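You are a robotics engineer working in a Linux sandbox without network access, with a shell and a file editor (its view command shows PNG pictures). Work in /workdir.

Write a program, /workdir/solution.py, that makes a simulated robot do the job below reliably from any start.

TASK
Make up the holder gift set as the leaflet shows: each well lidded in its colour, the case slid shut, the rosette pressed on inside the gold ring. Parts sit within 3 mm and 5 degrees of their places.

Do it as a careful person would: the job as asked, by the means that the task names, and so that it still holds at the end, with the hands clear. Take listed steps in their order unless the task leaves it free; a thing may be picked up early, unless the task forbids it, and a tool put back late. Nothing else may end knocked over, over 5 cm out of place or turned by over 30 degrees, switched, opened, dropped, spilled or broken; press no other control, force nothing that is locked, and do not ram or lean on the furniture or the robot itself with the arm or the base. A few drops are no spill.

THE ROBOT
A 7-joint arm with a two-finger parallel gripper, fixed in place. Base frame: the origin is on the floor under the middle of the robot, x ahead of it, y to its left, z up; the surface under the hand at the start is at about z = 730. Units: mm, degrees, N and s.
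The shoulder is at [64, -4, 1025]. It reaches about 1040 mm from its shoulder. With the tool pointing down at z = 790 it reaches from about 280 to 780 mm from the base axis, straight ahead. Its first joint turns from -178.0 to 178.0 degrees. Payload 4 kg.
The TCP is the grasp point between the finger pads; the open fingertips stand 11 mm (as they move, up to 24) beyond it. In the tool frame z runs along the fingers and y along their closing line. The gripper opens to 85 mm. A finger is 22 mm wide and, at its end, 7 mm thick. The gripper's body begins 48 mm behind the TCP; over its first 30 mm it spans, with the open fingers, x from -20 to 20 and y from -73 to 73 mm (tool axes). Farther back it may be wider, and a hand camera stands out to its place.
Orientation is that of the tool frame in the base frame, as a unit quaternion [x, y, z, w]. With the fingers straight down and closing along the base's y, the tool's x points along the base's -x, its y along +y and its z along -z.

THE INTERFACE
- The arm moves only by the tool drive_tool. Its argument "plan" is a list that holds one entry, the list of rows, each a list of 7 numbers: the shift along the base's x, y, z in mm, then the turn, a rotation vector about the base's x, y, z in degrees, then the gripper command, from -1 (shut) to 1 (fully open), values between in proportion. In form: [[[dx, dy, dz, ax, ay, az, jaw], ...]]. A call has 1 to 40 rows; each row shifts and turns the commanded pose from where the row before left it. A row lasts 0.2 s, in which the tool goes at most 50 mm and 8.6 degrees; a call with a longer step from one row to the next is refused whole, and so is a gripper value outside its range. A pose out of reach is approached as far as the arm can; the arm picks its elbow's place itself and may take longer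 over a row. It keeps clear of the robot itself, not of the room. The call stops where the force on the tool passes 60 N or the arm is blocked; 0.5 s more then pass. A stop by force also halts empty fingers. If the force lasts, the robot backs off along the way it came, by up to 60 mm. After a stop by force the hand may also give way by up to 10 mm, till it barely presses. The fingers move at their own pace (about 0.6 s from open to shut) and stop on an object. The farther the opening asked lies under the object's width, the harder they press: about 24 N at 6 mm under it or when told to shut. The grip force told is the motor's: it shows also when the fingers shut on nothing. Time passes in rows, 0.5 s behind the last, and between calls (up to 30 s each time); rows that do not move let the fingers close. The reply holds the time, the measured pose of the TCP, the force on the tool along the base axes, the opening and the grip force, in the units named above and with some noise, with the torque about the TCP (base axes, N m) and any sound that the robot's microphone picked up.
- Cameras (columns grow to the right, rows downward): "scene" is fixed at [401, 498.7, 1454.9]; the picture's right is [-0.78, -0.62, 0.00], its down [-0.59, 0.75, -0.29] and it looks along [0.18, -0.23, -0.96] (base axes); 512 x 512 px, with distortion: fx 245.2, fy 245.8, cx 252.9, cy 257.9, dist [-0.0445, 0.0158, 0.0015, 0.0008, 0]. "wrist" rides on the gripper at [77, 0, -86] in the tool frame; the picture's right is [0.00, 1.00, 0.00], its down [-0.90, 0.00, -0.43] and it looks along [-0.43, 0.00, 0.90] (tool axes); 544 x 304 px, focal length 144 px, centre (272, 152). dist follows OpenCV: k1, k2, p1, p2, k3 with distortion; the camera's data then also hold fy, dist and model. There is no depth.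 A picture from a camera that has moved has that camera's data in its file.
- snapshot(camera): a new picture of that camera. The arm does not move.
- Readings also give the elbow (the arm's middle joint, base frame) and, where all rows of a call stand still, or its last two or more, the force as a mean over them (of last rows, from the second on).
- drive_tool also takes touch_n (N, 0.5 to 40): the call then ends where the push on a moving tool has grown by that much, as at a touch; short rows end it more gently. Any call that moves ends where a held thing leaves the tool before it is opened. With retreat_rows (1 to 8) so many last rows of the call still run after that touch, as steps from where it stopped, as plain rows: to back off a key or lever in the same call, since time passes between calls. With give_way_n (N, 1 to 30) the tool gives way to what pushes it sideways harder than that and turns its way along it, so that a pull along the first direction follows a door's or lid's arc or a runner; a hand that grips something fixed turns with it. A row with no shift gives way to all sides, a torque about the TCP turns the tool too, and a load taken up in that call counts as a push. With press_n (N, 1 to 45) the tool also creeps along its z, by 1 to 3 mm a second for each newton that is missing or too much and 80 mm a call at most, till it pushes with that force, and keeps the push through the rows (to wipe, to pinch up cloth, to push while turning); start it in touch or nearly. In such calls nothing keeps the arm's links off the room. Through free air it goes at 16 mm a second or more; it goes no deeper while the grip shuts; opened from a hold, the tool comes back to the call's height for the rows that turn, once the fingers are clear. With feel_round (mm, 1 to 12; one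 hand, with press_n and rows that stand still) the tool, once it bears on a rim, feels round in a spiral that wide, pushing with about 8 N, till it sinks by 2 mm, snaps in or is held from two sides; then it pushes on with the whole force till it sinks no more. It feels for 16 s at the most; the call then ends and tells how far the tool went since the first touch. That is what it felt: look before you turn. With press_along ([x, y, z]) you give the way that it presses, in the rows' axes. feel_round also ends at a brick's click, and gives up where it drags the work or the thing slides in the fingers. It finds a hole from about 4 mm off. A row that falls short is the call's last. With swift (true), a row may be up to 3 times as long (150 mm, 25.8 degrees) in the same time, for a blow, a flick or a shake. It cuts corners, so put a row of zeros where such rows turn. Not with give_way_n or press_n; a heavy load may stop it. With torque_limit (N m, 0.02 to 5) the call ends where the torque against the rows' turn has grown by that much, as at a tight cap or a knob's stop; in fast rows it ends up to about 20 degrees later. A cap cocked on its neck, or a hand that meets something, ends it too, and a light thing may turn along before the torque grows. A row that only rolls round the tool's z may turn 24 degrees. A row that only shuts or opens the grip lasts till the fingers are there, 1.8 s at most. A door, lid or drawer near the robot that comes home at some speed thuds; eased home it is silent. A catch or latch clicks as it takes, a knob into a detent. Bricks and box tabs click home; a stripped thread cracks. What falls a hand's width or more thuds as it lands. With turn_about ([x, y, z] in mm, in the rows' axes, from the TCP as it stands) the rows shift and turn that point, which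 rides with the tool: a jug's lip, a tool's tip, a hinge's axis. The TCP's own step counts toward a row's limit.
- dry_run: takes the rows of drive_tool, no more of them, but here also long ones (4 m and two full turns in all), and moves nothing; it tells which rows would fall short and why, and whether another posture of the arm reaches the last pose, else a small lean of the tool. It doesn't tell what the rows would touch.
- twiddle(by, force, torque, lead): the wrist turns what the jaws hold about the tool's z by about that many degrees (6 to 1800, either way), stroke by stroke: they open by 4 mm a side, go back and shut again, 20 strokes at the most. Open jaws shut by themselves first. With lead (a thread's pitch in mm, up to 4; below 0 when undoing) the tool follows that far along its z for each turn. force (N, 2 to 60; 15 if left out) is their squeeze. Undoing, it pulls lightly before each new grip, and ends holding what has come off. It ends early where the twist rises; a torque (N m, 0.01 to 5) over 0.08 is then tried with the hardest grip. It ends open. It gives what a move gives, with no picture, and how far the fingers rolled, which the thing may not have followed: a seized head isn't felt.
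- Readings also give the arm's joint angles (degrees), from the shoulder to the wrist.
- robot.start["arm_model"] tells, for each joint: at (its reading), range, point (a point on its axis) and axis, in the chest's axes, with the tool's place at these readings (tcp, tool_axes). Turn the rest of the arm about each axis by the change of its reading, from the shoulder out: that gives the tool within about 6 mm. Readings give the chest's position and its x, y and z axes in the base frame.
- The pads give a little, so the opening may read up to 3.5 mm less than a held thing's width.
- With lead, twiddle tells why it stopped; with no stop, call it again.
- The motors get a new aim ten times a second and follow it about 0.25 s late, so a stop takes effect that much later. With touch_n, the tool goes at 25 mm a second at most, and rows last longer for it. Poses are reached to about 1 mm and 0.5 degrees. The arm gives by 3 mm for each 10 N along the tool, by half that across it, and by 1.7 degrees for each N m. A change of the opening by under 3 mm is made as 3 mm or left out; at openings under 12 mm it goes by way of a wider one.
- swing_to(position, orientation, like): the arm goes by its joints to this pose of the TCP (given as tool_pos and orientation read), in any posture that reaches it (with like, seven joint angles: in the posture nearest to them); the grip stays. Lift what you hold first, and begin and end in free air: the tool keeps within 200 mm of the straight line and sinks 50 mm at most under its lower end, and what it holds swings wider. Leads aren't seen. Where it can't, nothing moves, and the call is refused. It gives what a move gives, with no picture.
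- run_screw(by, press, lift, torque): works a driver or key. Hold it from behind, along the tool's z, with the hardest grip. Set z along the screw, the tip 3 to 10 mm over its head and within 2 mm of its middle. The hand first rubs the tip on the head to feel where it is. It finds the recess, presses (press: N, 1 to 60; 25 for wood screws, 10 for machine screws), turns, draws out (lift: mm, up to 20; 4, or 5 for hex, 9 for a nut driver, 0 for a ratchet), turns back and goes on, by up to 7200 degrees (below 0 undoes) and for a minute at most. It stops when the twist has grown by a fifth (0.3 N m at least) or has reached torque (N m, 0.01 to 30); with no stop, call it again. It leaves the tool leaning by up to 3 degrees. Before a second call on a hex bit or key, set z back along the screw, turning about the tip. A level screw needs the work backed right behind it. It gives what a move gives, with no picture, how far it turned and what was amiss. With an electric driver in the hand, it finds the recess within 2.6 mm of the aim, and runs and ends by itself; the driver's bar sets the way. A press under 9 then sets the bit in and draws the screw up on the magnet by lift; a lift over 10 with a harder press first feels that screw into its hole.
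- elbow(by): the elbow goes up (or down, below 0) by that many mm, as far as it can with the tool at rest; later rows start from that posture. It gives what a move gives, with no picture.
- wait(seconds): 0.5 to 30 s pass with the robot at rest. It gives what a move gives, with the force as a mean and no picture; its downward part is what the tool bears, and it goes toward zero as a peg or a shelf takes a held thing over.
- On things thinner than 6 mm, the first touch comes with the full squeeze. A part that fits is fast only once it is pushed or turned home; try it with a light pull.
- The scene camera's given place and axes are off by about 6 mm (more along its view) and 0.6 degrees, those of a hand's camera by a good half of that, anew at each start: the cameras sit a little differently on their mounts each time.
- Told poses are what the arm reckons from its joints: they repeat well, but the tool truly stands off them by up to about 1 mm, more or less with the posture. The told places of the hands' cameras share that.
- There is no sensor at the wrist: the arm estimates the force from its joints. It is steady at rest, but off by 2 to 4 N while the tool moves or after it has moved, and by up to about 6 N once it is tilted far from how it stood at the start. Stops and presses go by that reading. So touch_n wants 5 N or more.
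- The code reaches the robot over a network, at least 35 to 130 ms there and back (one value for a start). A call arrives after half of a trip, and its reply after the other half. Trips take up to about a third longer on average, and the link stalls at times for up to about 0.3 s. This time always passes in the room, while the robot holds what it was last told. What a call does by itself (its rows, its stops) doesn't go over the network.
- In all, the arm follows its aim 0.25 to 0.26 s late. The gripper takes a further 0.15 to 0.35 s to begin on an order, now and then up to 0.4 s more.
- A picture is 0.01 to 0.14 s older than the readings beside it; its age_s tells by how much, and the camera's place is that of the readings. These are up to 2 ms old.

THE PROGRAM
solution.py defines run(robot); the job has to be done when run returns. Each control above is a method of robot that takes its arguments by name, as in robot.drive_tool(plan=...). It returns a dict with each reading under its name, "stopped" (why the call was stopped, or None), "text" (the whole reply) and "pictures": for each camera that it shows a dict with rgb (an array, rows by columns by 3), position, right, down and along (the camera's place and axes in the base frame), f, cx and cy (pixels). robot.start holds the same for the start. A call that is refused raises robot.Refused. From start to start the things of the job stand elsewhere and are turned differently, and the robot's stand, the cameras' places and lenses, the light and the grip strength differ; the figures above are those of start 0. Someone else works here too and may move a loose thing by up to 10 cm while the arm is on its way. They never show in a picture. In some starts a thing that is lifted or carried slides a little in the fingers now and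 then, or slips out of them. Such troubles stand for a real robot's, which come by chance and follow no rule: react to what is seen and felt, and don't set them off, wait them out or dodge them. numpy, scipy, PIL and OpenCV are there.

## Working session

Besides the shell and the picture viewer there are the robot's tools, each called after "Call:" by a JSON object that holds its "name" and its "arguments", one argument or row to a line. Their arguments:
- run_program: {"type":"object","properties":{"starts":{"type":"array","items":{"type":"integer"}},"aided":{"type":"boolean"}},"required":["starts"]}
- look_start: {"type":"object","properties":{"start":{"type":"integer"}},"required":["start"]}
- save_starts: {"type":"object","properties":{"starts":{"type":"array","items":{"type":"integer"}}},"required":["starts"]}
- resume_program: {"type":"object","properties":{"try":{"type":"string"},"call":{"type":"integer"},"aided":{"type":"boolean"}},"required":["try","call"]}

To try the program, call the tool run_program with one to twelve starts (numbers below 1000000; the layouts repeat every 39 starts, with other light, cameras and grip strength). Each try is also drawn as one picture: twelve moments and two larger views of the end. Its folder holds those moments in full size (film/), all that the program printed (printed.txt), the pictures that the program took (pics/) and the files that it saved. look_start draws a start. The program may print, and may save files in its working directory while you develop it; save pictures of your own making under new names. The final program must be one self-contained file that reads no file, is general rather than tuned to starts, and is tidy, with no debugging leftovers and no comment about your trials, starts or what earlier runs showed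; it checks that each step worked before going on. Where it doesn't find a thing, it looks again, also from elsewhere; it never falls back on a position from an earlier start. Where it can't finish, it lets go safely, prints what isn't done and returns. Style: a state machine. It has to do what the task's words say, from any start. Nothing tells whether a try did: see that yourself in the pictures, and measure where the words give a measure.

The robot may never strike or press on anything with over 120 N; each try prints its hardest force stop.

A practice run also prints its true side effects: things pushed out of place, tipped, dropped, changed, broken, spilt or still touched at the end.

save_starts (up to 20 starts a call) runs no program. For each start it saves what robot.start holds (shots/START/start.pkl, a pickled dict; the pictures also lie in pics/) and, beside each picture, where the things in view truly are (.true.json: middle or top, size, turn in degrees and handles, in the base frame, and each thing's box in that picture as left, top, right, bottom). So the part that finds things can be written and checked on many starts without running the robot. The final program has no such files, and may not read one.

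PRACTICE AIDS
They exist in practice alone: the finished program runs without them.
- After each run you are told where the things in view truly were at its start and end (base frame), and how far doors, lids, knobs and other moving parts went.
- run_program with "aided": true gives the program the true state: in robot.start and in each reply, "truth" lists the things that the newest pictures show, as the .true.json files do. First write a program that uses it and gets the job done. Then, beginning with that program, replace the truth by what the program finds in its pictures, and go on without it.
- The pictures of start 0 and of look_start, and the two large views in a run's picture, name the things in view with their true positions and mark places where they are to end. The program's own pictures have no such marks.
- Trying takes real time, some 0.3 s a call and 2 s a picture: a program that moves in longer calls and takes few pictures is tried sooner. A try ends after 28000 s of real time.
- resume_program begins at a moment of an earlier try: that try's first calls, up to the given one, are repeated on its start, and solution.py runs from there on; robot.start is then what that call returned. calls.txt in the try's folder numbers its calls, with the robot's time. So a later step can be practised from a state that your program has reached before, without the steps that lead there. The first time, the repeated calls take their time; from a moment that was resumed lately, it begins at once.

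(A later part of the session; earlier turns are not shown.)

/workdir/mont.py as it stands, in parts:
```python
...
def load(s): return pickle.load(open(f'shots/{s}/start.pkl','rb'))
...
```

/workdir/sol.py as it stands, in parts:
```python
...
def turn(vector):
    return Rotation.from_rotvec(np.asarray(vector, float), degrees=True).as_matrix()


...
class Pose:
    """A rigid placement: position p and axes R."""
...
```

```bash
cd /workdir; sed -n 1740,2120p solution.py
```

```text
        self.let_go()
        self.bench.loose.append(Thing(kind, pose))
        return self.choose

    # ---- states: blocks and lids

    def seat(self):
        arm = self.arm
        view = self.look(1)
        part = self.held(view)
        for solid in part.solids:
            view.block_out(solid, 3)
        hand = self.case_shift([view], self.placed()) @ self.goal @ self.hold
        self.ease(hand.shifted(Z * 10))
        for offset in RETRIES:
            arm.shift(hand.p + self.bench.frame.R @ (*offset, 10) - arm.aim.p)
            self.lower(14, 6)
            self.check_grip()
            if arm.pose.p[2] - hand.p[2] < 3:
                break
        else:
            arm.press(9, 3, feel_round=4)
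        if self.step.base:
            arm.stir(1.8, 5)
        self.let_go()
        return self.inspect

    def verify(self, step):
        """Look from two sides whether the step's part sits in its place.  If so, that is the step's result."""
        place, step.result = self.place_of(step), None
        x = self.bench.frame.inverse()(place.p)[0]
        self.arm.set_jaws(60)
        views = [self.look_from(x + side, 20, 215) for side in (-40, 40)]
        shift = self.case_shift(views, self.placed())
        blockers = self.bench.case.solids + self.placed()
        part = refine(Thing(step.kind, shift @ place), views, (3, 3, 3, 4, 4, 3 if step.kind.period else 0), (5, 4, 3, 2, 2), blockers)
        part.pose = shift.inverse() @ part.pose
        off = place.inverse() @ part.pose
        if part.score > 0.55 and np.abs(off.p).max() < 3 and np.abs(turn_of(off.R)).max() < 4.5:
            step.result = part
        else:
            self.mishaps.append(place.p)
        return step.result

    def inspect(self):
        return self.choose if self.verify(self.step) else self.examine

    def review(self):
        """Before the case is shut: check anew the lids near which something has fallen, and where the case stands."""
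        for step in self.steps:
            if step.kind in LIDS.values() and any(gap(spot, step.result.pose.p) < 90 for spot in self.mishaps) and not self.verify(step):
                self.step = step
                return self.examine
        case = self.bench.case
        seen = self.case_shift([self.look_from(x, 20, 215) for x in (-60, 60)], self.placed()) @ case.pose
        if gap(seen.p, case.pose.p) > 1.5:
            case.pose = seen.levelled(TABLE)
        return self.survey

    # ---- states: fallen blocks and lids

    def find_stray(self, spot):
        """Look from all sides for a part of the kind in hand that lies near the spot, but not plainly on the table."""
        bench, kind = self.bench, self.step.kind
        self.arm.set_jaws(FULL_OPENING)
        views = [self.look_at(spot + bench.frame.R @ (x, y, 0), 235, pitch)
                 for x, y, pitch in ((0, -120, 35), (-100, 0, 10), (0, 80, 0), (100, 0, 10), (0, 0, 15))]
        bench.update(views[-1], spot, 230, self.wanted())
        known = [bench.case, Thing(FITTINGS, bench.case.pose), Thing(FELT_INSERT, bench.case.pose), *bench.leaflets, *bench.loose]
        self.target = find_fallen(views, kind, spot, bench, known + [step.result for step in self.steps if step.result])
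        return self.target.score > 0.05

    def examine(self):
        """Unless every part of the kind is known to stand ready, look closely where the last mishap was."""
        kind = self.step.kind
        ready = sum(thing.kind is kind for thing in self.bench.loose)
        needed = sum(step.kind is kind and not step.result for step in self.steps)
        return self.rescue if ready < needed and self.find_stray(self.mishaps[-1]) else self.choose

    def rescue(self):
        """Take a fallen part however it can be got at."""
        self.step.attempt()
        plan = plan_rescue(self.target, self.solids() + [TABLE_TOP] + Thing(FELT_INSERT, self.bench.case.pose).solids, self.tried)
        if plan is None:
            raise GiveUp(f"a fallen {self.step.kind.name} lies where the fingers can't get at it")
        self.handle, self.hold = plan
        hand = self.target.pose @ self.hold
        self.arm.set_jaws(self.handle.gape)
        self.travel(within_reach(hand @ Pose(Z * -70)), HIGH_TRAVEL)
        if self.take(60):
            self.tried = []
            return self.lay
        self.tried.append(hand)
        self.mishaps.append(self.target.pose.p)
        return self.examine

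    def uncock(self):
        """A lid that hangs askew in a well may be wedged there, and would lift the block: turn it upright first."""
        lid, disc = self.target.pose, Z * PLUG
        wells = [self.place_of(step)(disc) for step in self.steps if step.kind in LIDS.values()]
        if self.step.kind is not BLOCK and 12 < lid.tilt < 55 and min(np.linalg.norm(lid(disc) - well) for well in wells) < 9:
            axis = np.cross(lid.R[:, 2], Z)
            hand = Pose(lid(disc), turn(axis / np.linalg.norm(axis) * lid.tilt) @ lid.R) @ Pose(-disc) @ self.hold
            if crowding(hand, self.handle.width, self.bench.solids()) + strain(hand) < np.inf:
                self.arm.move(hand, spin=2, about=self.hold.inverse()(disc), touch_n=15)

    def lay(self):
        """Lay the part on the open table, turned as far toward upright as the wrist allows."""
        arm = self.arm
        hand = plan_laying(self.target, self.hold, self.handle, self.bench, self.solids())
        if hand is None:
            raise GiveUp(f"there is no room to lay a fallen {self.step.kind.name} down")
        self.uncock()
        arm.shift(Z * 25, 5, touch_n=20)
        self.travel(within_reach(hand.shifted(Z * 12)), HIGH_TRAVEL)
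        self.lower(14)
        self.laden = False
        arm.grip(self.handle.release)
        self.go(within_reach(arm.aim @ Pose(Z * -35)), step=7)
        self.mishaps.append(hand.p)
        arm.set_jaws(FULL_OPENING)
        self.bench.update(self.look_at(hand.p, 260), hand.p, 200, self.wanted())
        return self.examine

    # ---- states: the cover

    def draw_cover(self):
        """Lift the cover; if it leans on the case, draw it away first."""
        arm, case = self.arm, self.bench.case.pose
        front = self.target.pose([(COVER_ENDS[0], y, 0) for y in (-60, 0, 60)])
        if self.bench.bulk[0].distance(front).min() < 3:
            arm.shift(Z * 4)
            arm.shift(case.R[:, 0] * (CASE_SIZE[0] + 15 - case.inverse()(front)[:, 0].min()), 4, touch_n=15)
        self.rise(max(FERRY - self.target.pose.p[2], 25))

    def insert(self):
        """Feed the cover's front edge into the grooves; if it meets wood, try again a little to the side."""
        arm, case = self.arm, self.bench.case.pose
        front = np.array([COVER_ENDS[0], 0, 0])
        self.held(self.look(1))
        for side, up in ((0, 0), (0, 1.8), (0, -1.8), (2, 0), (-2, 0), (2, 1.8), (-2, 1.8), (2, -1.8), (-2, -1.8), (0, 3.6), (0, -3.6)):
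            goal = case @ Pose((0, side, up)) @ MOUTH
            self.go(goal @ self.hold, step=8, spin=2)
            for _ in range(3):
                miss = goal(front) - self.held(self.look(1)).pose(front)
                if np.abs((case.R.T @ miss)[1:]).max() < 0.7:
                    break
                arm.shift(miss)
            entered = arm.shift(case.R @ (X * -24), 1.5, touch_n=6)
            self.check_grip()
            if entered:
                return self.slide
            arm.shift(case.R @ (X * 10), 4)
        raise GiveUp("the cover doesn't go into its grooves")

    def slide(self):
        """Run the cover in until the grooves carry it."""
        arm, case = self.arm, self.bench.case.pose
        lip = np.array([LIP[0], 0, 0])
        for _ in range(4):
            at = case.inverse()(self.held(self.look(1)).pose(lip))
            arm.shift(case.R @ (0, np.clip(-at[1], -2, 2), np.clip(SHUT.p[2] + 0.5 - at[2], -3, 3)), 1)
            through = arm.shift(case.R @ (X * (LIP[0] + 100 - at[0])), 4, touch_n=10)
            self.check_grip()
            if through:
                break
        self.laden = False
        arm.grip(HANDLES[COVER].release)
        arm.shift(Z * 2)
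        return self.shut

    def shut(self):
        """With the jaws open around the lip, push the cover home."""
        arm, case = self.arm, self.bench.case.pose
        way = case.inverse()((arm.pose @ self.hold.inverse()).p)[0]
        if arm.shift(case.R @ (X * -way), 5, touch_n=10):
            arm.shift(case.R @ (X * -14), 1.5, touch_n=10)
        arm.shift(case.R @ (X * 5))
        self.rise(30)
        return self.check_top

    def reach_lip(self):
        """Bring the open jaws down around the lip of a cover that isn't quite home."""
        self.step.attempt()
        home = self.bench.case.pose @ SHUT
        _, self.hold = plan_take(self.target, self.bench.solids(self.target), lambda hold: strain(home @ hold))
        if self.hold is None:
            raise GiveUp("the cover's lip is out of reach")
        hand = self.target.pose.shifted(Z * 2) @ self.hold
        self.arm.set_jaws(HANDLES[COVER].release)
        self.travel(within_reach(hand @ Pose(Z * -36)))
        return self.shut if self.arm.move(hand, step=6, touch_n=7) else self.check_top

    def check_top(self):
        """Look from above whether the cover is home and, at the last step, whether the rosette is in the ring."""
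        case, sliding = self.bench.case, self.steps[-2]
        self.arm.set_jaws(60)
        view = self.look_from(0, 0, 210)
        home = self.case_shift([view], Thing(COVER, case.pose @ SHUT).solids) @ case.pose @ SHUT
        cover = match_fretwork(view, Thing(COVER, home @ Pose(X * 60)), 70)
        cover = match_fretwork(view, refine(cover, [view], (4, 1, 1, 0.3, 0.3, 0.5), (4, 3, 2, 2), case.solids), 0)
        off = home.inverse() @ cover.pose
        sliding.result = None
        if cover.score < 0.4 or np.abs(off.p[1:]).max() > 3:
            return self.choose
        self.bench.loose = [thing for thing in self.bench.loose if thing.kind is not COVER]
        if off.p[0] > 1:
            self.target = cover
            return self.reach_lip
        sliding.result = cover
        return self.choose if self.step is sliding else self.judge_rosette(view)

    # ---- states: the rosette

    def herd(self):
        """Push the rosette one stretch nearer to the table's edge, or go on to take it there."""
        arm, bench = self.arm, self.bench
        arm.set_jaws(60)
        view = self.look_at(self.target.pose.p, 190)
        if self.sight_target(view) > 30:
            return self.choose
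        along, inset, _ = bench.edge.inverse()(self.target.pose.p)
        if inset < 130:
            edge = refine(Thing(EDGE, bench.edge @ Pose(X * along)), [view], (0, 5, 0, 0, 0, 1), (5, 4, 3, 2), self.target.solids)
            bench.edge = edge.pose if edge.score > 0.5 else bench.edge
            along, inset, _ = bench.edge.inverse()(self.target.pose.p)
        if inset < INSET + 3:
            self.target.pose = bench.edge @ flat(along, inset + 2, 0)       # the outer pad is to touch first
            self.hold = self.plan(self.target)[1]
            if self.hold:
                return self.pinch
        stuck = self.pushed_from is not None and gap(self.pushed_from, self.target.pose.p) < 2
        self.pushed_from = self.target.pose.p
        hands = plan_herding(self.target, bench, bench.solids(self.target), stuck)
        if hands is None:
            raise GiveUp("the rosette can't be brought to the table's edge")
        self.shove(*hands)
        return self.choose

    def shove(self, start, end):
        """Push the target along with the parted fingertips.  False if something was in the way."""
        arm = self.arm
        way = (end.p - start.p) / gap(end.p, start.p)
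        arm.set_jaws(FORK)
        self.travel(within_reach(start.shifted(Z * 32)), start.p[2] + 75)
        through = arm.move(start, step=5, touch_n=5)
        if through:
            through = arm.shift(end.p - arm.aim.p, min(6, gap(end.p, start.p) / 6), touch_n=PUSH_FORCE)
            self.target.pose = flat(*(arm.pose(Z * fingertip(FORK)) + way * FORK_LEAD)[:2], self.target.pose.p[2])
            arm.shift(way * -5)
        self.rise(30)
        return through

    def bite(self):
        """Shut the jaws on the rosette.  It is easily crushed, so each bite goes only a little deeper than the last."""
        arm, width = self.arm, self.handle.width
        for asked in np.arange(width + 5, width - 3, -0.4):
            arm.grip(asked + 3.2)
            arm.grip(asked)
            if arm.squeeze > 0.4 and arm.mean_squeeze() > 0.8:
                return True
        return False

    def clings(self):
        """Draw the fingers up and apart, and look whether the sticky rosette has come along with one of them."""
        cover = self.step.base.result
        self.rise(22)
        self.arm.grip(72)
        spot = rosette_on_cover(self.look(), cover)
        return spot is None or gap(cover.pose(spot), self.target.pose.p) > 8

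    def pinch(self):
        """Take the overhanging rosette."""
        arm, handle = self.arm, self.handle
        hand = self.target.pose @ self.hold
        arm.set_jaws(handle.gape)
        self.travel(hand @ Pose(Z * -36), TABLE + 90)
        self.ease(hand @ Pose(Z * -30))
        if arm.move(hand, step=4, touch_n=5) and self.bite():
            self.hold = self.target.pose.inverse() @ arm.pose
            self.bench.forget(self.target)
            self.laden = True
            return self.stick
        arm.grip(handle.gape)
        self.go(hand @ Pose(Z * -40), step=8)
        return self.choose

    def stick(self):
        """Bring the rosette over the ring, and let it go as its rim meets the cover."""
        arm, cover = self.arm, self.step.base.result
        self.rise(14)
        self.go(arm.aim.shifted(self.bench.frame.R[:, 1] * 50), step=15)
        _, goal = plan_put(ROSETTE, self.hold, self.goals(), self.bench.solids())
        self.travel(goal.shifted(Z * 20) @ self.hold, TABLE + 115)
        view = self.look(1)
        blockers = self.bench.case.solids + Thing(ROSETTE, view.hand @ self.hold.inverse()).solids
        seen = refine(cover, [view], (2, 2, 0.7, 0.3, 0.3, 0.4), (3, 2, 2), blockers)
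        hand = (goal @ self.hold).shifted((seen.pose.p - cover.pose.p) * (1, 1, 0) * (seen.score > 0.4))
        self.ease(hand.shifted(Z * 4))
        arm.move(hand, step=1.5, touch_n=5)
        self.target, self.laden, self.pressed = Thing(ROSETTE, cover.pose), False, False
        return self.release

    def release(self):
        """Open the jaws.  While the rim sticks to a pad, work it off: roll it along the pad, bite anew and rub."""
        arm, hand = self.arm, self.arm.aim
        arm.grip(self.handle.release)
        for _ in range(8):
            if not self.clings():
                break
            arm.grip(self.handle.release)
            arm.move(hand, hand @ Pose(X * 8), hand, step=4, touch_n=7)
            self.bite()
            self.lower(4, 5)
            arm.grip(self.handle.release)
            arm.move(arm.aim @ Pose(X * 4), arm.aim, step=2)
        return self.check_top

    def judge_rosette(self, view):
        """The state that the rosette's place on the cover calls for."""
        cover = self.step.base.result
        spot = rosette_on_cover(view, cover)
        if spot is None:
            return self.choose
        self.target = Thing(ROSETTE, cover.pose @ Pose(spot))
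        miss = np.linalg.norm(spot)
        if miss > (2.8 if self.pressed else 2.4) and len(self.nudges) < 8:
            return self.nudge
        if not self.pressed:
            return self.press
        if miss > 3:
            raise GiveUp("the rosette is off the ring's middle")
        self.step.result = self.target
        return self.choose

    def nudge(self):
        """Push the rosette to the ring's middle.  While it sticks, push it across the cover, which can't slide that way."""
        ring, at = self.step.base.result.pose, self.target.pose.p
        loose = bool(self.nudges) and gap(self.nudges[-1], at) > 2 and not self.pressed
        self.nudges.append(at)
        end = ring.p if loose else at + ring.R[:, 1] * np.copysign(7, ring.R[:, 1] @ (ring.p - at))
        hands = plan_shove(at, end, self.bench.solids(), 5)[1]
        if hands is None:
            raise GiveUp("the rosette lies where it can't be pushed into the ring")
        self.shove(*hands)
        self.pressed = False
        return self.check_top

    def press(self):
        """Press the rosette on.  If it comes up with a fingertip, dab it down until it stays, and press anew."""
        arm = self.arm
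        axes = arm.pose.R
        top = Pose(self.target.pose(Z * ROSETTE_SIZE[1]) + Z * 11 * abs(axes[2, 0]) - axes[:, 2] * fingertip(0), axes)
        self.step.attempt()
        arm.set_jaws(0)
        self.travel(top.shifted(Z * 15), TABLE + 125)
        for force, rows in [(PRESS_FORCE, 20)] + [(8, 6)] * 10:
            self.ease(top.shifted(Z * 3))
            arm.press(force, rows)
            self.pressed = arm.force[2] > 0.7 * PRESS_FORCE
            if not self.clings():
                break
            arm.grip(0)
        return self.check_top

    def finish(self):
        """Leave nothing in the fingers, and the hand well above the table."""
        if self.laden:
            self.arm.shift(Z * (TABLE - self.arm.pose.p[2]), 5, touch_n=6)
            self.let_go()
        self.rise(max(0, TABLE + 220 - self.arm.pose.p[2]))


def run(robot):
    Job(robot).run()
```

```bash
cd /workdir; python3 -m pyflakes solution.py 2>&1 | head
```

```text
python3.13: No module named pyflakes
```

Call:
{"name": "run_program", "arguments": {
  "starts": [2001,2002,2003,2004,2005,2006,2007,2008,2009,2010]
}}

```text
start 2001: the program ran to its end; ended at 558 s after 301 calls; force stops 0; side effects: none; picture: runs/082_start2001/film.png
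truly, at the start (base frame, mm): waxed holder block middle [210.0, 510.0, 746.0], turned -166.0 degrees; waxed holder block middle [318.0, 474.0, 746.0], turned 21.0 degrees; waxed holder block middle [323.0, 357.0, 746.0], turned 48.0 degrees; knobbed lid middle [251.0, 626.0, 743.0], turned -94.0 degrees; knobbed lid middle [408.0, 268.0, 743.0], turned 151.0 degrees; knobbed lid middle [453.0, 179.0, 743.0], turned -178.0 degrees; knobbed lid middle [602.0, 279.0, 743.0], turned 51.0 degrees; knobbed lid middle [440.0, 362.0, 743.0], turned -41.0 degrees; knobbed lid middle [495.0, 248.0, 743.0], turned 71.0 degrees; sliding fretwork lid middle [620.0, 144.0, 748.0], turned 50.0 degrees; stick-on rosette middle [361.0, 623.0, 740.0], turned -101.0 degrees; wooden collar middle [100.0, 625.0, 754.0], turned -49.0 degrees; narrow ribbon reel middle [59.0, 666.0, 763.0], turned 130.0 degrees; presentation case middle [525.0, 426.0, 766.0], turned -45.0 degrees; narrow ribbon reel middle [18.0, 707.0, 763.0], turned 130.0 degrees
truly, at the end (base frame, mm): waxed holder block middle [575.0, 377.0, 752.0], turned -135.0 degrees; waxed holder block middle [476.0, 476.0, 752.0], turned 45.0 degrees; knobbed lid middle [559.0, 363.0, 775.0], turned -142.0 degrees; knobbed lid middle [460.0, 460.0, 775.0], turned 62.0 degrees; knobbed lid middle [591.0, 392.0, 775.0], turned -56.0 degrees; knobbed lid middle [491.0, 491.0, 775.0], turned 86.0 degrees; sliding fretwork lid middle [528.0, 424.0, 802.0], turned -45.0 degrees; stick-on rosette middle [526.0, 426.0, 806.0], turned 89.0 degrees; presentation case middle [525.0, 427.0, 766.0], turned -45.0 degrees; leaflet middle [776.0, 573.0, 863.0], turned -46.0 degrees

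start 2002: the program ran to its end; ended at 476 s after 277 calls; force stops 0; side effects: none; picture: runs/082_start2002/film.png
truly, at the start (base frame, mm): waxed holder block middle [264.0, 434.0, 746.0], turned 52.0 degrees; waxed holder block middle [296.0, 343.0, 746.0], turned 52.0 degrees; waxed holder block middle [386.0, 642.0, 746.0], turned 79.0 degrees; knobbed lid middle [355.0, 283.0, 743.0], turned -148.0 degrees; knobbed lid middle [388.0, 449.0, 743.0], turned 42.0 degrees; knobbed lid middle [485.0, 211.0, 743.0], turned -70.0 degrees; knobbed lid middle [186.0, 514.0, 743.0], turned 50.0 degrees; knobbed lid middle [469.0, 571.0, 743.0], turned 27.0 degrees; knobbed lid middle [753.0, 253.0, 743.0], turned -7.0 degrees; sliding fretwork lid middle [612.0, 33.0, 752.0], turned -45.0 degrees; stick-on rosette middle [335.0, 498.0, 740.0], turned -45.0 degrees; presentation case middle [525.0, 356.0, 766.0], turned -45.0 degrees
truly, at the end (base frame, mm): waxed holder block middle [477.0, 406.0, 752.0], turned 45.0 degrees; waxed holder block middle [574.0, 308.0, 752.0], turned 45.0 degrees; knobbed lid middle [492.0, 422.0, 775.0], turned -148.0 degrees; knobbed lid middle [462.0, 392.0, 775.0], turned -34.0 degrees; knobbed lid middle [589.0, 323.0, 775.0], turned -70.0 degrees; knobbed lid middle [558.0, 293.0, 775.0], turned 9.0 degrees; sliding fretwork lid middle [528.0, 353.0, 802.0], turned -45.0 degrees; stick-on rosette middle [525.0, 357.0, 806.0], turned 133.0 degrees; presentation case middle [525.0, 356.0, 766.0], turned -45.0 degrees; leaflet middle [739.0, 529.0, 863.0], turned -48.0 degrees

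start 2003: the program ran to its end; ended at 505 s after 290 calls; force stops 0; side effects: none; picture: runs/082_start2003/film.png
truly, at the start (base frame, mm): waxed holder block middle [446.0, 601.0, 746.0], turned -110.0 degrees; waxed holder block middle [311.0, 519.0, 746.0], turned 69.0 degrees; waxed holder block middle [423.0, 283.0, 746.0], turned 17.0 degrees; knobbed lid middle [446.0, 178.0, 743.0], turned 140.0 degrees; knobbed lid middle [497.0, 137.0, 743.0], turned -51.0 degrees; knobbed lid middle [554.0, 103.0, 743.0], turned 142.0 degrees; knobbed lid middle [480.0, 480.0, 743.0], turned 84.0 degrees; knobbed lid middle [812.0, 136.0, 743.0], turned 55.0 degrees; knobbed lid middle [553.0, 238.0, 743.0], turned 169.0 degrees; sliding fretwork lid middle [718.0, -3.0, 752.0], turned -45.0 degrees; stick-on rosette middle [282.0, 413.0, 740.0], turned -132.0 degrees
truly, at the end (base frame, mm): waxed holder block middle [681.0, 272.0, 752.0], turned -135.0 degrees; waxed holder block middle [583.0, 371.0, 752.0], turned 45.0 degrees; knobbed lid middle [667.0, 257.0, 775.0], turned 140.0 degrees; knobbed lid middle [697.0, 287.0, 775.0], turned 154.0 degrees; knobbed lid middle [567.0, 356.0, 775.0], turned 69.0 degrees; knobbed lid middle [599.0, 386.0, 774.0], turned 169.0 degrees; sliding fretwork lid middle [635.0, 318.0, 802.0], turned -45.0 degrees; stick-on rosette middle [631.0, 322.0, 806.0], turned -127.0 degrees; presentation case middle [631.0, 321.0, 766.0], turned -45.0 degrees; leaflet middle [823.0, 522.0, 863.0], turned -53.0 degrees

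start 2004: the program ran to its end; ended at 509 s after 282 calls; force stops 0; side effects: none; picture: runs/082_start2004/film.png
truly, at the start (base frame, mm): waxed holder block middle [337.0, 355.0, 746.0], turned -126.0 degrees; waxed holder block middle [181.0, 401.0, 746.0], turned 21.0 degrees; waxed holder block middle [378.0, 237.0, 746.0], turned 40.0 degrees; knobbed lid middle [471.0, 469.0, 743.0], turned -74.0 degrees; knobbed lid middle [664.0, 101.0, 743.0], turned -86.0 degrees; knobbed lid middle [525.0, 108.0, 743.0], turned 30.0 degrees; knobbed lid middle [511.0, 216.0, 743.0], turned -42.0 degrees; knobbed lid middle [443.0, 143.0, 743.0], turned -167.0 degrees; knobbed lid middle [571.0, 54.0, 743.0], turned -2.0 degrees; sliding fretwork lid middle [726.0, -93.0, 753.0], turned -50.0 degrees; stick-on rosette middle [385.0, 510.0, 740.0], turned -108.0 degrees; presentation case middle [596.0, 285.0, 766.0], turned -45.0 degrees
truly, at the end (base frame, mm): waxed holder block middle [546.0, 334.0, 752.0], turned -135.0 degrees; waxed holder block middle [596.0, 285.0, 752.0], turned 45.0 degrees; waxed holder block middle [644.0, 236.0, 752.0], turned 45.0 degrees; knobbed lid middle [562.0, 349.0, 775.0], turned -89.0 degrees; knobbed lid middle [530.0, 319.0, 774.0], turned -56.0 degrees; knobbed lid middle [659.0, 250.0, 775.0], turned 43.0 degrees; knobbed lid middle [628.0, 221.0, 775.0], turned 24.0 degrees; sliding fretwork lid middle [599.0, 283.0, 802.0], turned -45.0 degrees; stick-on rosette middle [596.0, 284.0, 806.0], turned 83.0 degrees; presentation case middle [595.0, 286.0, 766.0], turned -45.0 degrees; leaflet middle [791.0, 460.0, 863.0], turned -41.0 degrees

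start 2005: the program ran to its end; ended at 517 s after 289 calls; force stops 0; side effects: none; picture: runs/082_start2005/film.png
truly, at the start (base frame, mm): waxed holder block middle [382.0, 454.0, 746.0], turned 148.0 degrees; waxed holder block middle [210.0, 390.0, 746.0], turned 178.0 degrees; waxed holder block middle [492.0, 619.0, 746.0], turned -78.0 degrees; knobbed lid middle [307.0, 262.0, 743.0], turned -9.0 degrees; knobbed lid middle [417.0, 152.0, 743.0], turned 151.0 degrees; knobbed lid middle [748.0, 182.0, 743.0], turned -74.0 degrees; knobbed lid middle [325.0, 564.0, 743.0], turned 2.0 degrees; knobbed lid middle [430.0, 239.0, 743.0], turned 55.0 degrees; knobbed lid middle [513.0, 181.0, 743.0], turned -72.0 degrees; sliding fretwork lid middle [648.0, -3.0, 752.0], turned -45.0 degrees; stick-on rosette middle [354.0, 341.0, 740.0], turned 130.0 degrees; presentation case middle [561.0, 320.0, 766.0], turned -45.0 degrees; wooden collar middle [136.0, 519.0, 754.0], turned -49.0 degrees
truly, at the end (base frame, mm): waxed holder block middle [511.0, 370.0, 752.0], turned -135.0 degrees; waxed holder block middle [611.0, 272.0, 752.0], turned -135.0 degrees; knobbed lid middle [595.0, 257.0, 775.0], turned -25.0 degrees; knobbed lid middle [495.0, 355.0, 775.0], turned 166.0 degrees; knobbed lid middle [626.0, 286.0, 775.0], turned 55.0 degrees; knobbed lid middle [527.0, 384.0, 775.0], turned -41.0 degrees; sliding fretwork lid middle [563.0, 318.0, 802.0], turned -45.0 degrees; stick-on rosette middle [562.0, 320.0, 806.0], turned -52.0 degrees; presentation case middle [560.0, 321.0, 766.0], turned -45.0 degrees; leaflet middle [840.0, 403.0, 863.0], turned -53.0 degrees

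start 2006: the program ran to its end; ended at 498 s after 282 calls; force stops 0; side effects: none; picture: runs/082_start2006/film.png
truly, at the start (base frame, mm): waxed holder block middle [379.0, 486.0, 746.0], turned -122.0 degrees; waxed holder block middle [398.0, 243.0, 746.0], turned 29.0 degrees; waxed holder block middle [260.0, 328.0, 746.0], turned 171.0 degrees; knobbed lid middle [810.0, 14.0, 743.0], turned -45.0 degrees; knobbed lid middle [744.0, 61.0, 743.0], turned -65.0 degrees; knobbed lid middle [567.0, 21.0, 743.0], turned 124.0 degrees; knobbed lid middle [479.0, 162.0, 743.0], turned -66.0 degrees; knobbed lid middle [525.0, 101.0, 743.0], turned -32.0 degrees; knobbed lid middle [628.0, 62.0, 743.0], turned -40.0 degrees; sliding fretwork lid middle [718.0, -73.0, 752.0], turned -45.0 degrees; stick-on rosette middle [408.0, 381.0, 740.0], turned -133.0 degrees; wooden collar middle [206.0, 448.0, 754.0], turned -49.0 degrees; narrow ribbon reel middle [165.0, 489.0, 763.0], turned 130.0 degrees; narrow ribbon reel middle [124.0, 530.0, 763.0], turned 130.0 degrees; narrow ribbon reel middle [83.0, 571.0, 763.0], turned 130.0 degrees; stop peg middle [14.0, 605.0, 758.0], turned -45.0 degrees
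truly, at the end (base frame, mm): waxed holder block middle [581.0, 299.0, 752.0], turned -135.0 degrees; waxed holder block middle [680.0, 200.0, 752.0], turned -135.0 degrees; knobbed lid middle [666.0, 186.0, 775.0], turned -30.0 degrees; knobbed lid middle [566.0, 283.0, 775.0], turned -51.0 degrees; knobbed lid middle [696.0, 216.0, 774.0], turned -33.0 degrees; knobbed lid middle [596.0, 313.0, 775.0], turned -9.0 degrees; sliding fretwork lid middle [634.0, 247.0, 802.0], turned -45.0 degrees; stick-on rosette middle [631.0, 252.0, 806.0], turned 49.0 degrees; presentation case middle [631.0, 250.0, 766.0], turned -45.0 degrees; leaflet middle [874.0, 393.0, 863.0], turned -51.0 degrees

start 2007: the program ran to its end; ended at 561 s after 321 calls; force stops 0; side effects: none; picture: runs/082_start2007/film.png
truly, at the start (base frame, mm): waxed holder block middle [590.0, 610.0, 746.0], turned -29.0 degrees; waxed holder block middle [425.0, 537.0, 746.0], turned 76.0 degrees; waxed holder block middle [392.0, 255.0, 746.0], turned -35.0 degrees; knobbed lid middle [489.0, 168.0, 743.0], turned -40.0 degrees; knobbed lid middle [351.0, 346.0, 743.0], turned -73.0 degrees; knobbed lid middle [561.0, 63.0, 743.0], turned -36.0 degrees; knobbed lid middle [500.0, 459.0, 743.0], turned -70.0 degrees; knobbed lid middle [589.0, 208.0, 743.0], turned -25.0 degrees; knobbed lid middle [618.0, 118.0, 743.0], turned 106.0 degrees; sliding fretwork lid middle [757.0, 55.0, 747.0], turned 64.0 degrees; stick-on rosette middle [342.0, 581.0, 740.0], turned -25.0 degrees; wooden collar middle [206.0, 519.0, 754.0], turned -49.0 degrees; narrow ribbon reel middle [165.0, 560.0, 763.0], turned 130.0 degrees; narrow ribbon reel middle [124.0, 601.0,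 763.0], turned 130.0 degrees; narrow ribbon reel middle [83.0, 642.0, 763.0], turned 130.0 degrees; stop peg middle [14.0, 676.0, 758.0], turned -45.0 degrees
truly, at the end (base frame, mm): waxed holder block middle [632.0, 321.0, 752.0], turned 45.0 degrees; waxed holder block middle [582.0, 371.0, 752.0], turned 45.0 degrees; waxed holder block middle [682.0, 272.0, 752.0], turned 45.0 degrees; knobbed lid middle [667.0, 257.0, 775.0], turned -25.0 degrees; knobbed lid middle [567.0, 356.0, 775.0], turned -88.0 degrees; knobbed lid middle [698.0, 287.0, 775.0], turned -10.0 degrees; knobbed lid middle [598.0, 386.0, 775.0], turned 121.0 degrees; sliding fretwork lid middle [634.0, 318.0, 802.0], turned -45.0 degrees; stick-on rosette middle [631.0, 323.0, 806.0], turned -35.0 degrees; presentation case middle [631.0, 321.0, 766.0], turned -45.0 degrees; leaflet middle [822.0, 407.0, 863.0], turned -49.0 degrees

start 2008: the program ran to its end; ended at 520 s after 294 calls; force stops 0; side effects: none; picture: runs/082_start2008/film.png
truly, at the start (base frame, mm): waxed holder block middle [342.0, 345.0, 746.0], turned -36.0 degrees; waxed holder block middle [313.0, 505.0, 746.0], turned -45.0 degrees; waxed holder block middle [422.0, 258.0, 746.0], turned 166.0 degrees; knobbed lid middle [518.0, 176.0, 743.0], turned -115.0 degrees; knobbed lid middle [434.0, 131.0, 743.0], turned 26.0 degrees; knobbed lid middle [552.0, 92.0, 743.0], turned -94.0 degrees; knobbed lid middle [712.0, 120.0, 743.0], turned 111.0 degrees; knobbed lid middle [433.0, 456.0, 743.0], turned -37.0 degrees; knobbed lid middle [839.0, 36.0, 743.0], turned -132.0 degrees; sliding fretwork lid middle [683.0, -38.0, 752.0], turned -45.0 degrees; stick-on rosette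 middle [557.0, 545.0, 740.0], turned 22.0 degrees; presentation case middle [596.0, 285.0, 766.0], turned -45.0 degrees
truly, at the end (base frame, mm): waxed holder block middle [645.0, 236.0, 752.0], turned 45.0 degrees; waxed holder block middle [547.0, 335.0, 752.0], turned -135.0 degrees; knobbed lid middle [563.0, 349.0, 775.0], turned -100.0 degrees; knobbed lid middle [660.0, 251.0, 775.0], turned -93.0 degrees; knobbed lid middle [531.0, 319.0, 775.0], turned 126.0 degrees; knobbed lid middle [630.0, 222.0, 774.0], turned -102.0 degrees; sliding fretwork lid middle [599.0, 283.0, 802.0], turned -45.0 degrees; stick-on rosette middle [596.0, 287.0, 806.0], turned -145.0 degrees; presentation case middle [595.0, 286.0, 766.0], turned -45.0 degrees; leaflet middle [795.0, 387.0, 863.0], turned -47.0 degrees

start 2009: the program ran to its end; ended at 529 s after 309 calls; force stops 0; side effects: none; picture: runs/082_start2009/film.png
truly, at the start (base frame, mm): waxed holder block middle [367.0, 494.0, 746.0], turned 69.0 degrees; waxed holder block middle [280.0, 342.0, 746.0], turned 27.0 degrees; waxed holder block middle [222.0, 515.0, 746.0], turned 26.0 degrees; knobbed lid middle [290.0, 239.0, 743.0], turned 17.0 degrees; knobbed lid middle [138.0, 312.0, 743.0], turned -48.0 degrees; knobbed lid middle [435.0, 93.0, 743.0], turned -25.0 degrees; knobbed lid middle [407.0, 215.0, 743.0], turned 107.0 degrees; knobbed lid middle [671.0, 215.0, 743.0], turned -60.0 degrees; knobbed lid middle [470.0, 159.0, 743.0], turned 143.0 degrees; sliding fretwork lid middle [593.0, 18.0, 743.0], turned 45.0 degrees; stick-on rosette middle [331.0, 576.0, 740.0], turned -62.0 degrees; wooden collar middle [65.0, 519.0, 754.0], turned -49.0 degrees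; narrow ribbon reel middle [24.0, 560.0, 763.0], turned 130.0 degrees; presentation case middle [490.0, 320.0, 766.0], turned -45.0 degrees; narrow ribbon reel middle [-17.0, 601.0, 763.0], turned 130.0 degrees
truly, at the end (base frame, mm): waxed holder block middle [441.0, 370.0, 752.0], turned 45.0 degrees; waxed holder block middle [539.0, 273.0, 752.0], turned 45.0 degrees; knobbed lid middle [457.0, 385.0, 775.0], turned 16.0 degrees; knobbed lid middle [426.0, 356.0, 775.0], turned 123.0 degrees; knobbed lid middle [555.0, 288.0, 775.0], turned -46.0 degrees; knobbed lid middle [524.0, 259.0, 775.0], turned 158.0 degrees; sliding fretwork lid middle [493.0, 319.0, 802.0], turned -45.0 degrees; stick-on rosette middle [490.0, 323.0, 806.0], turned 132.0 degrees; presentation case middle [490.0, 321.0, 766.0], turned -45.0 degrees; leaflet middle [692.0, 504.0, 863.0], turned -44.0 degrees

start 2010: the program ran to its end; ended at 583 s after 322 calls; force stops 0; side effects: none; picture: runs/082_start2010/film.png
truly, at the start (base frame, mm): waxed holder block middle [202.0, 366.0, 746.0], turned 115.0 degrees; waxed holder block middle [280.0, 281.0, 746.0], turned 72.0 degrees; waxed holder block middle [399.0, 204.0, 746.0], turned 51.0 degrees; knobbed lid middle [389.0, 83.0, 743.0], turned 112.0 degrees; knobbed lid middle [667.0, 99.0, 743.0], turned 12.0 degrees; knobbed lid middle [500.0, 0.0, 743.0], turned -53.0 degrees; knobbed lid middle [422.0, 387.0, 743.0], turned -120.0 degrees; knobbed lid middle [498.0, 128.0, 743.0], turned 116.0 degrees; knobbed lid middle [549.0, 77.0, 743.0], turned -39.0 degrees; sliding fretwork lid middle [700.0, -155.0, 751.0], turned -35.0 degrees; stick-on rosette middle [348.0, 419.0, 740.0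], turned 14.0 degrees; presentation case middle [561.0, 250.0, 766.0], turned -45.0 degrees; leaflet middle [727.0, 436.0, 863.0], turned -53.0 degrees; wooden collar middle [136.0, 448.0, 754.0], turned -49.0 degrees
truly, at the end (base frame, mm): waxed holder block middle [609.0, 201.0, 752.0], turned 45.0 degrees; waxed holder block middle [512.0, 300.0, 752.0], turned 45.0 degrees; knobbed lid middle [527.0, 314.0, 775.0], turned 128.0 degrees; knobbed lid middle [497.0, 284.0, 775.0], turned 26.0 degrees; knobbed lid middle [624.0, 215.0, 775.0], turned 116.0 degrees; knobbed lid middle [594.0, 186.0, 775.0], turned -25.0 degrees; sliding fretwork lid middle [564.0, 247.0, 802.0], turned -45.0 degrees; stick-on rosette middle [559.0, 249.0, 806.0], turned -174.0 degrees; presentation case middle [560.0, 250.0, 766.0], turned -45.0 degrees; leaflet middle [727.0, 436.0, 863.0], turned -53.0 degrees
```

```bash
cd /workdir; for d in runs/082_* ; do echo -n "$d: "; cat $d/printed.txt | wc -c; done; ls runs/082_start2001/pics | wc -l; ls runs/082_start2001/pics | tail -5; sed -n 1,8p runs/082_start2001/calls.txt | cut -c1-200; cat runs/082_start2001/pics/$(ls runs/082_start2001/pics | grep json | tail -1)
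```

```text
runs/082_start2001: 0
runs/082_start2002: 0
runs/082_start2003: 0
runs/082_start2004: 0
runs/082_start2005: 0
runs/082_start2006: 0
runs/082_start2007: 0
runs/082_start2008: 0
runs/082_start2009: 0
runs/082_start2010: 0
158
335_wrist.png
342_wrist.json
342_wrist.png
345_wrist.json
345_wrist.png
1 2.2 s drive_tool
2 8.6 s swing_to
3 8.7 s snapshot
4 12.2 s drive_tool
5 12.3 s snapshot
6 15.9 s drive_tool
7 16.0 s snapshot
8 21.9 s drive_tool
{"position": [524.8, 424.7, 940.7], "right": [0.7053, -0.7089, -0.0003], "down": [-0.6411, -0.6381, 0.4265], "along": [-0.3025, -0.3006, -0.9045], "f": 143.6, "cx": 272.0, "cy": 152.0, "age_s": 0.04}
```

```bash
cd /workdir; cat > ends.py <<'EOF'
"""ends.py RUN: per try, the open case before it is shut and the last picture."""
import sys, glob, json, cv2, numpy as np
rows=[]
for d in sorted(glob.glob(f'runs/{sys.argv[1]}_*')):
    js=sorted(glob.glob(d+'/pics/*_wrist.json'))
    meta=[json.load(open(j)) for j in js]
    z=np.array([m['position'][2] for m in meta])
    high=[k for k in range(len(js)) if z[k]>1085]
    # last survey -> the picture before it is the review picture
    cand=[k for k in range(1,len(js)) if z[k]>1085 and abs(z[k-1]-945)<6]
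    k=cand[-1]-1
    a=cv2.imread(js[k][:-4]+'png')[15:175,130:400]
    b=cv2.imread(js[-1][:-4]+'png')[20:150,190:355]
    a=cv2.resize(a,(405,240),interpolation=cv2.INTER_CUBIC); b=cv2.resize(b,(305,240),interpolation=cv2.INTER_CUBIC)
    t=np.hstack([a,b]); cv2.putText(t,d.split('start')[1]+' '+open(d+'/printed.txt').read()[:60].replace('\n','|'),(4,16),0,0.55,(255,255,255),2)
    rows.append(t)
if len(rows)%2: rows.append(rows[0]*0)
cv2.imwrite('ends.png',np.vstack([np.hstack(rows[i:i+2]) for i in range(0,len(rows),2)]))
EOF
python3 ends.py 082
```

```text
(no output)
```

View /workdir/ends.png

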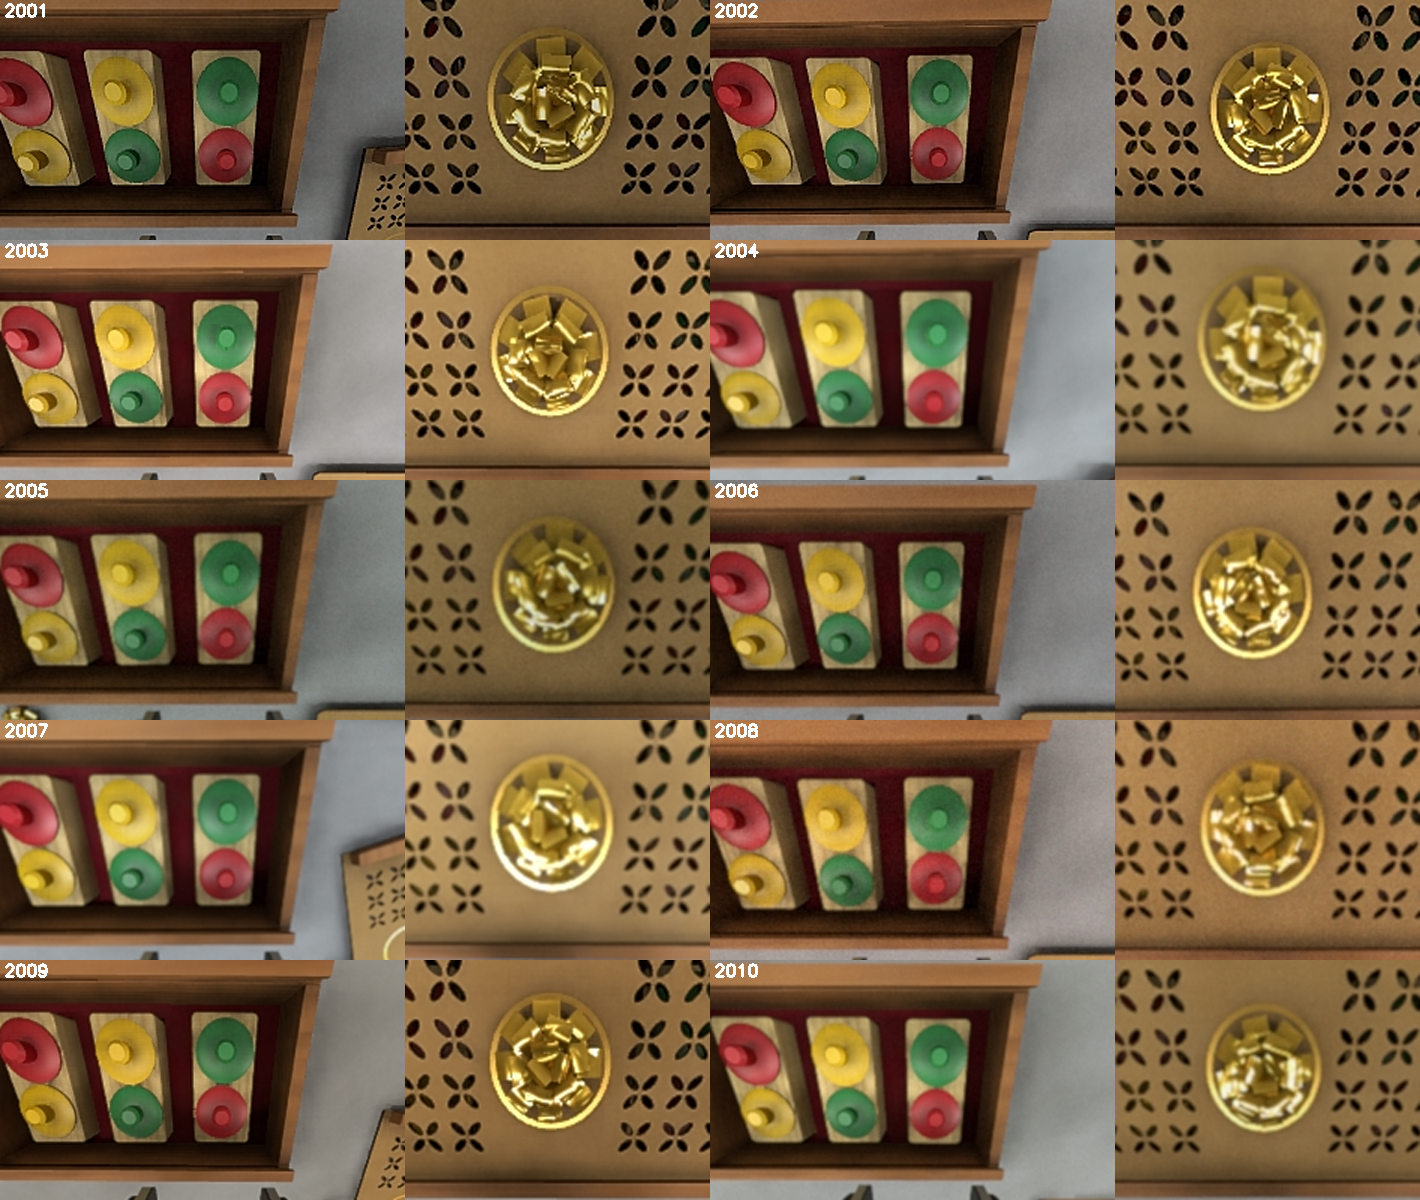

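```bash
cd /workdir; cp solution.py final_v1.py; cat > leaf.py <<'EOF'
import sys, glob, json, cv2, numpy as np
import sol
from sol import *
L={2002:(739,529,-48),2003:(823,522,-53),2009:(692,504,-44)}
out=[]
for s,(x,y,yaw) in L.items():
    d=f'runs/082_start{s}'
    mid=Pose((x,y,863),turn(Z*yaw)@turn(X*63))
    best=None
    for j in sorted(glob.glob(d+'/pics/*_wrist.json')):
        m=json.load(open(j)); R=np.array([m['right'],m['down'],m['along']]).T; p=np.array(m['position'])
        u,v=np.meshgrid(np.arange(-215,215,0.5),np.arange(155,-155,-0.5))
        c=(mid(np.array([[-210,-148,0],[210,-148,0],[210,148,0],[-210,148,0]]))-p)@R
        if (c[:,2]<30).any(): continue
        px=m['f']*c[:,:2]/c[:,2:]+(272,152)
        a=cv2.intersectConvexConvex(px.astype(np.float32),np.float32([[0,0],[544,0],[544,200],[0,200]]))[0]/cv2.contourArea(px.astype(np.float32))
        sc=a**4*cv2.contourArea(px.astype(np.float32))
        if best is None or sc>best[0]: best=(sc,j,R,p,m)
    _,j,R,p,m=best
    c=(mid(np.stack([u,v,0*u],-1))-p)@R
    px=(m['f']*c[...,:2]/c[...,2:]+(271.5,151.5)).astype(np.float32)
    out.append(cv2.remap(cv2.imread(j[:-4]+'png'),px[...,0],px[...,1],cv2.INTER_CUBIC))
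cv2.imwrite('leaf.png',np.hstack(out[:2]))
EOF
python3 leaf.py; ls *.png | head -50
```

```text
ends.png
leaf.png
```

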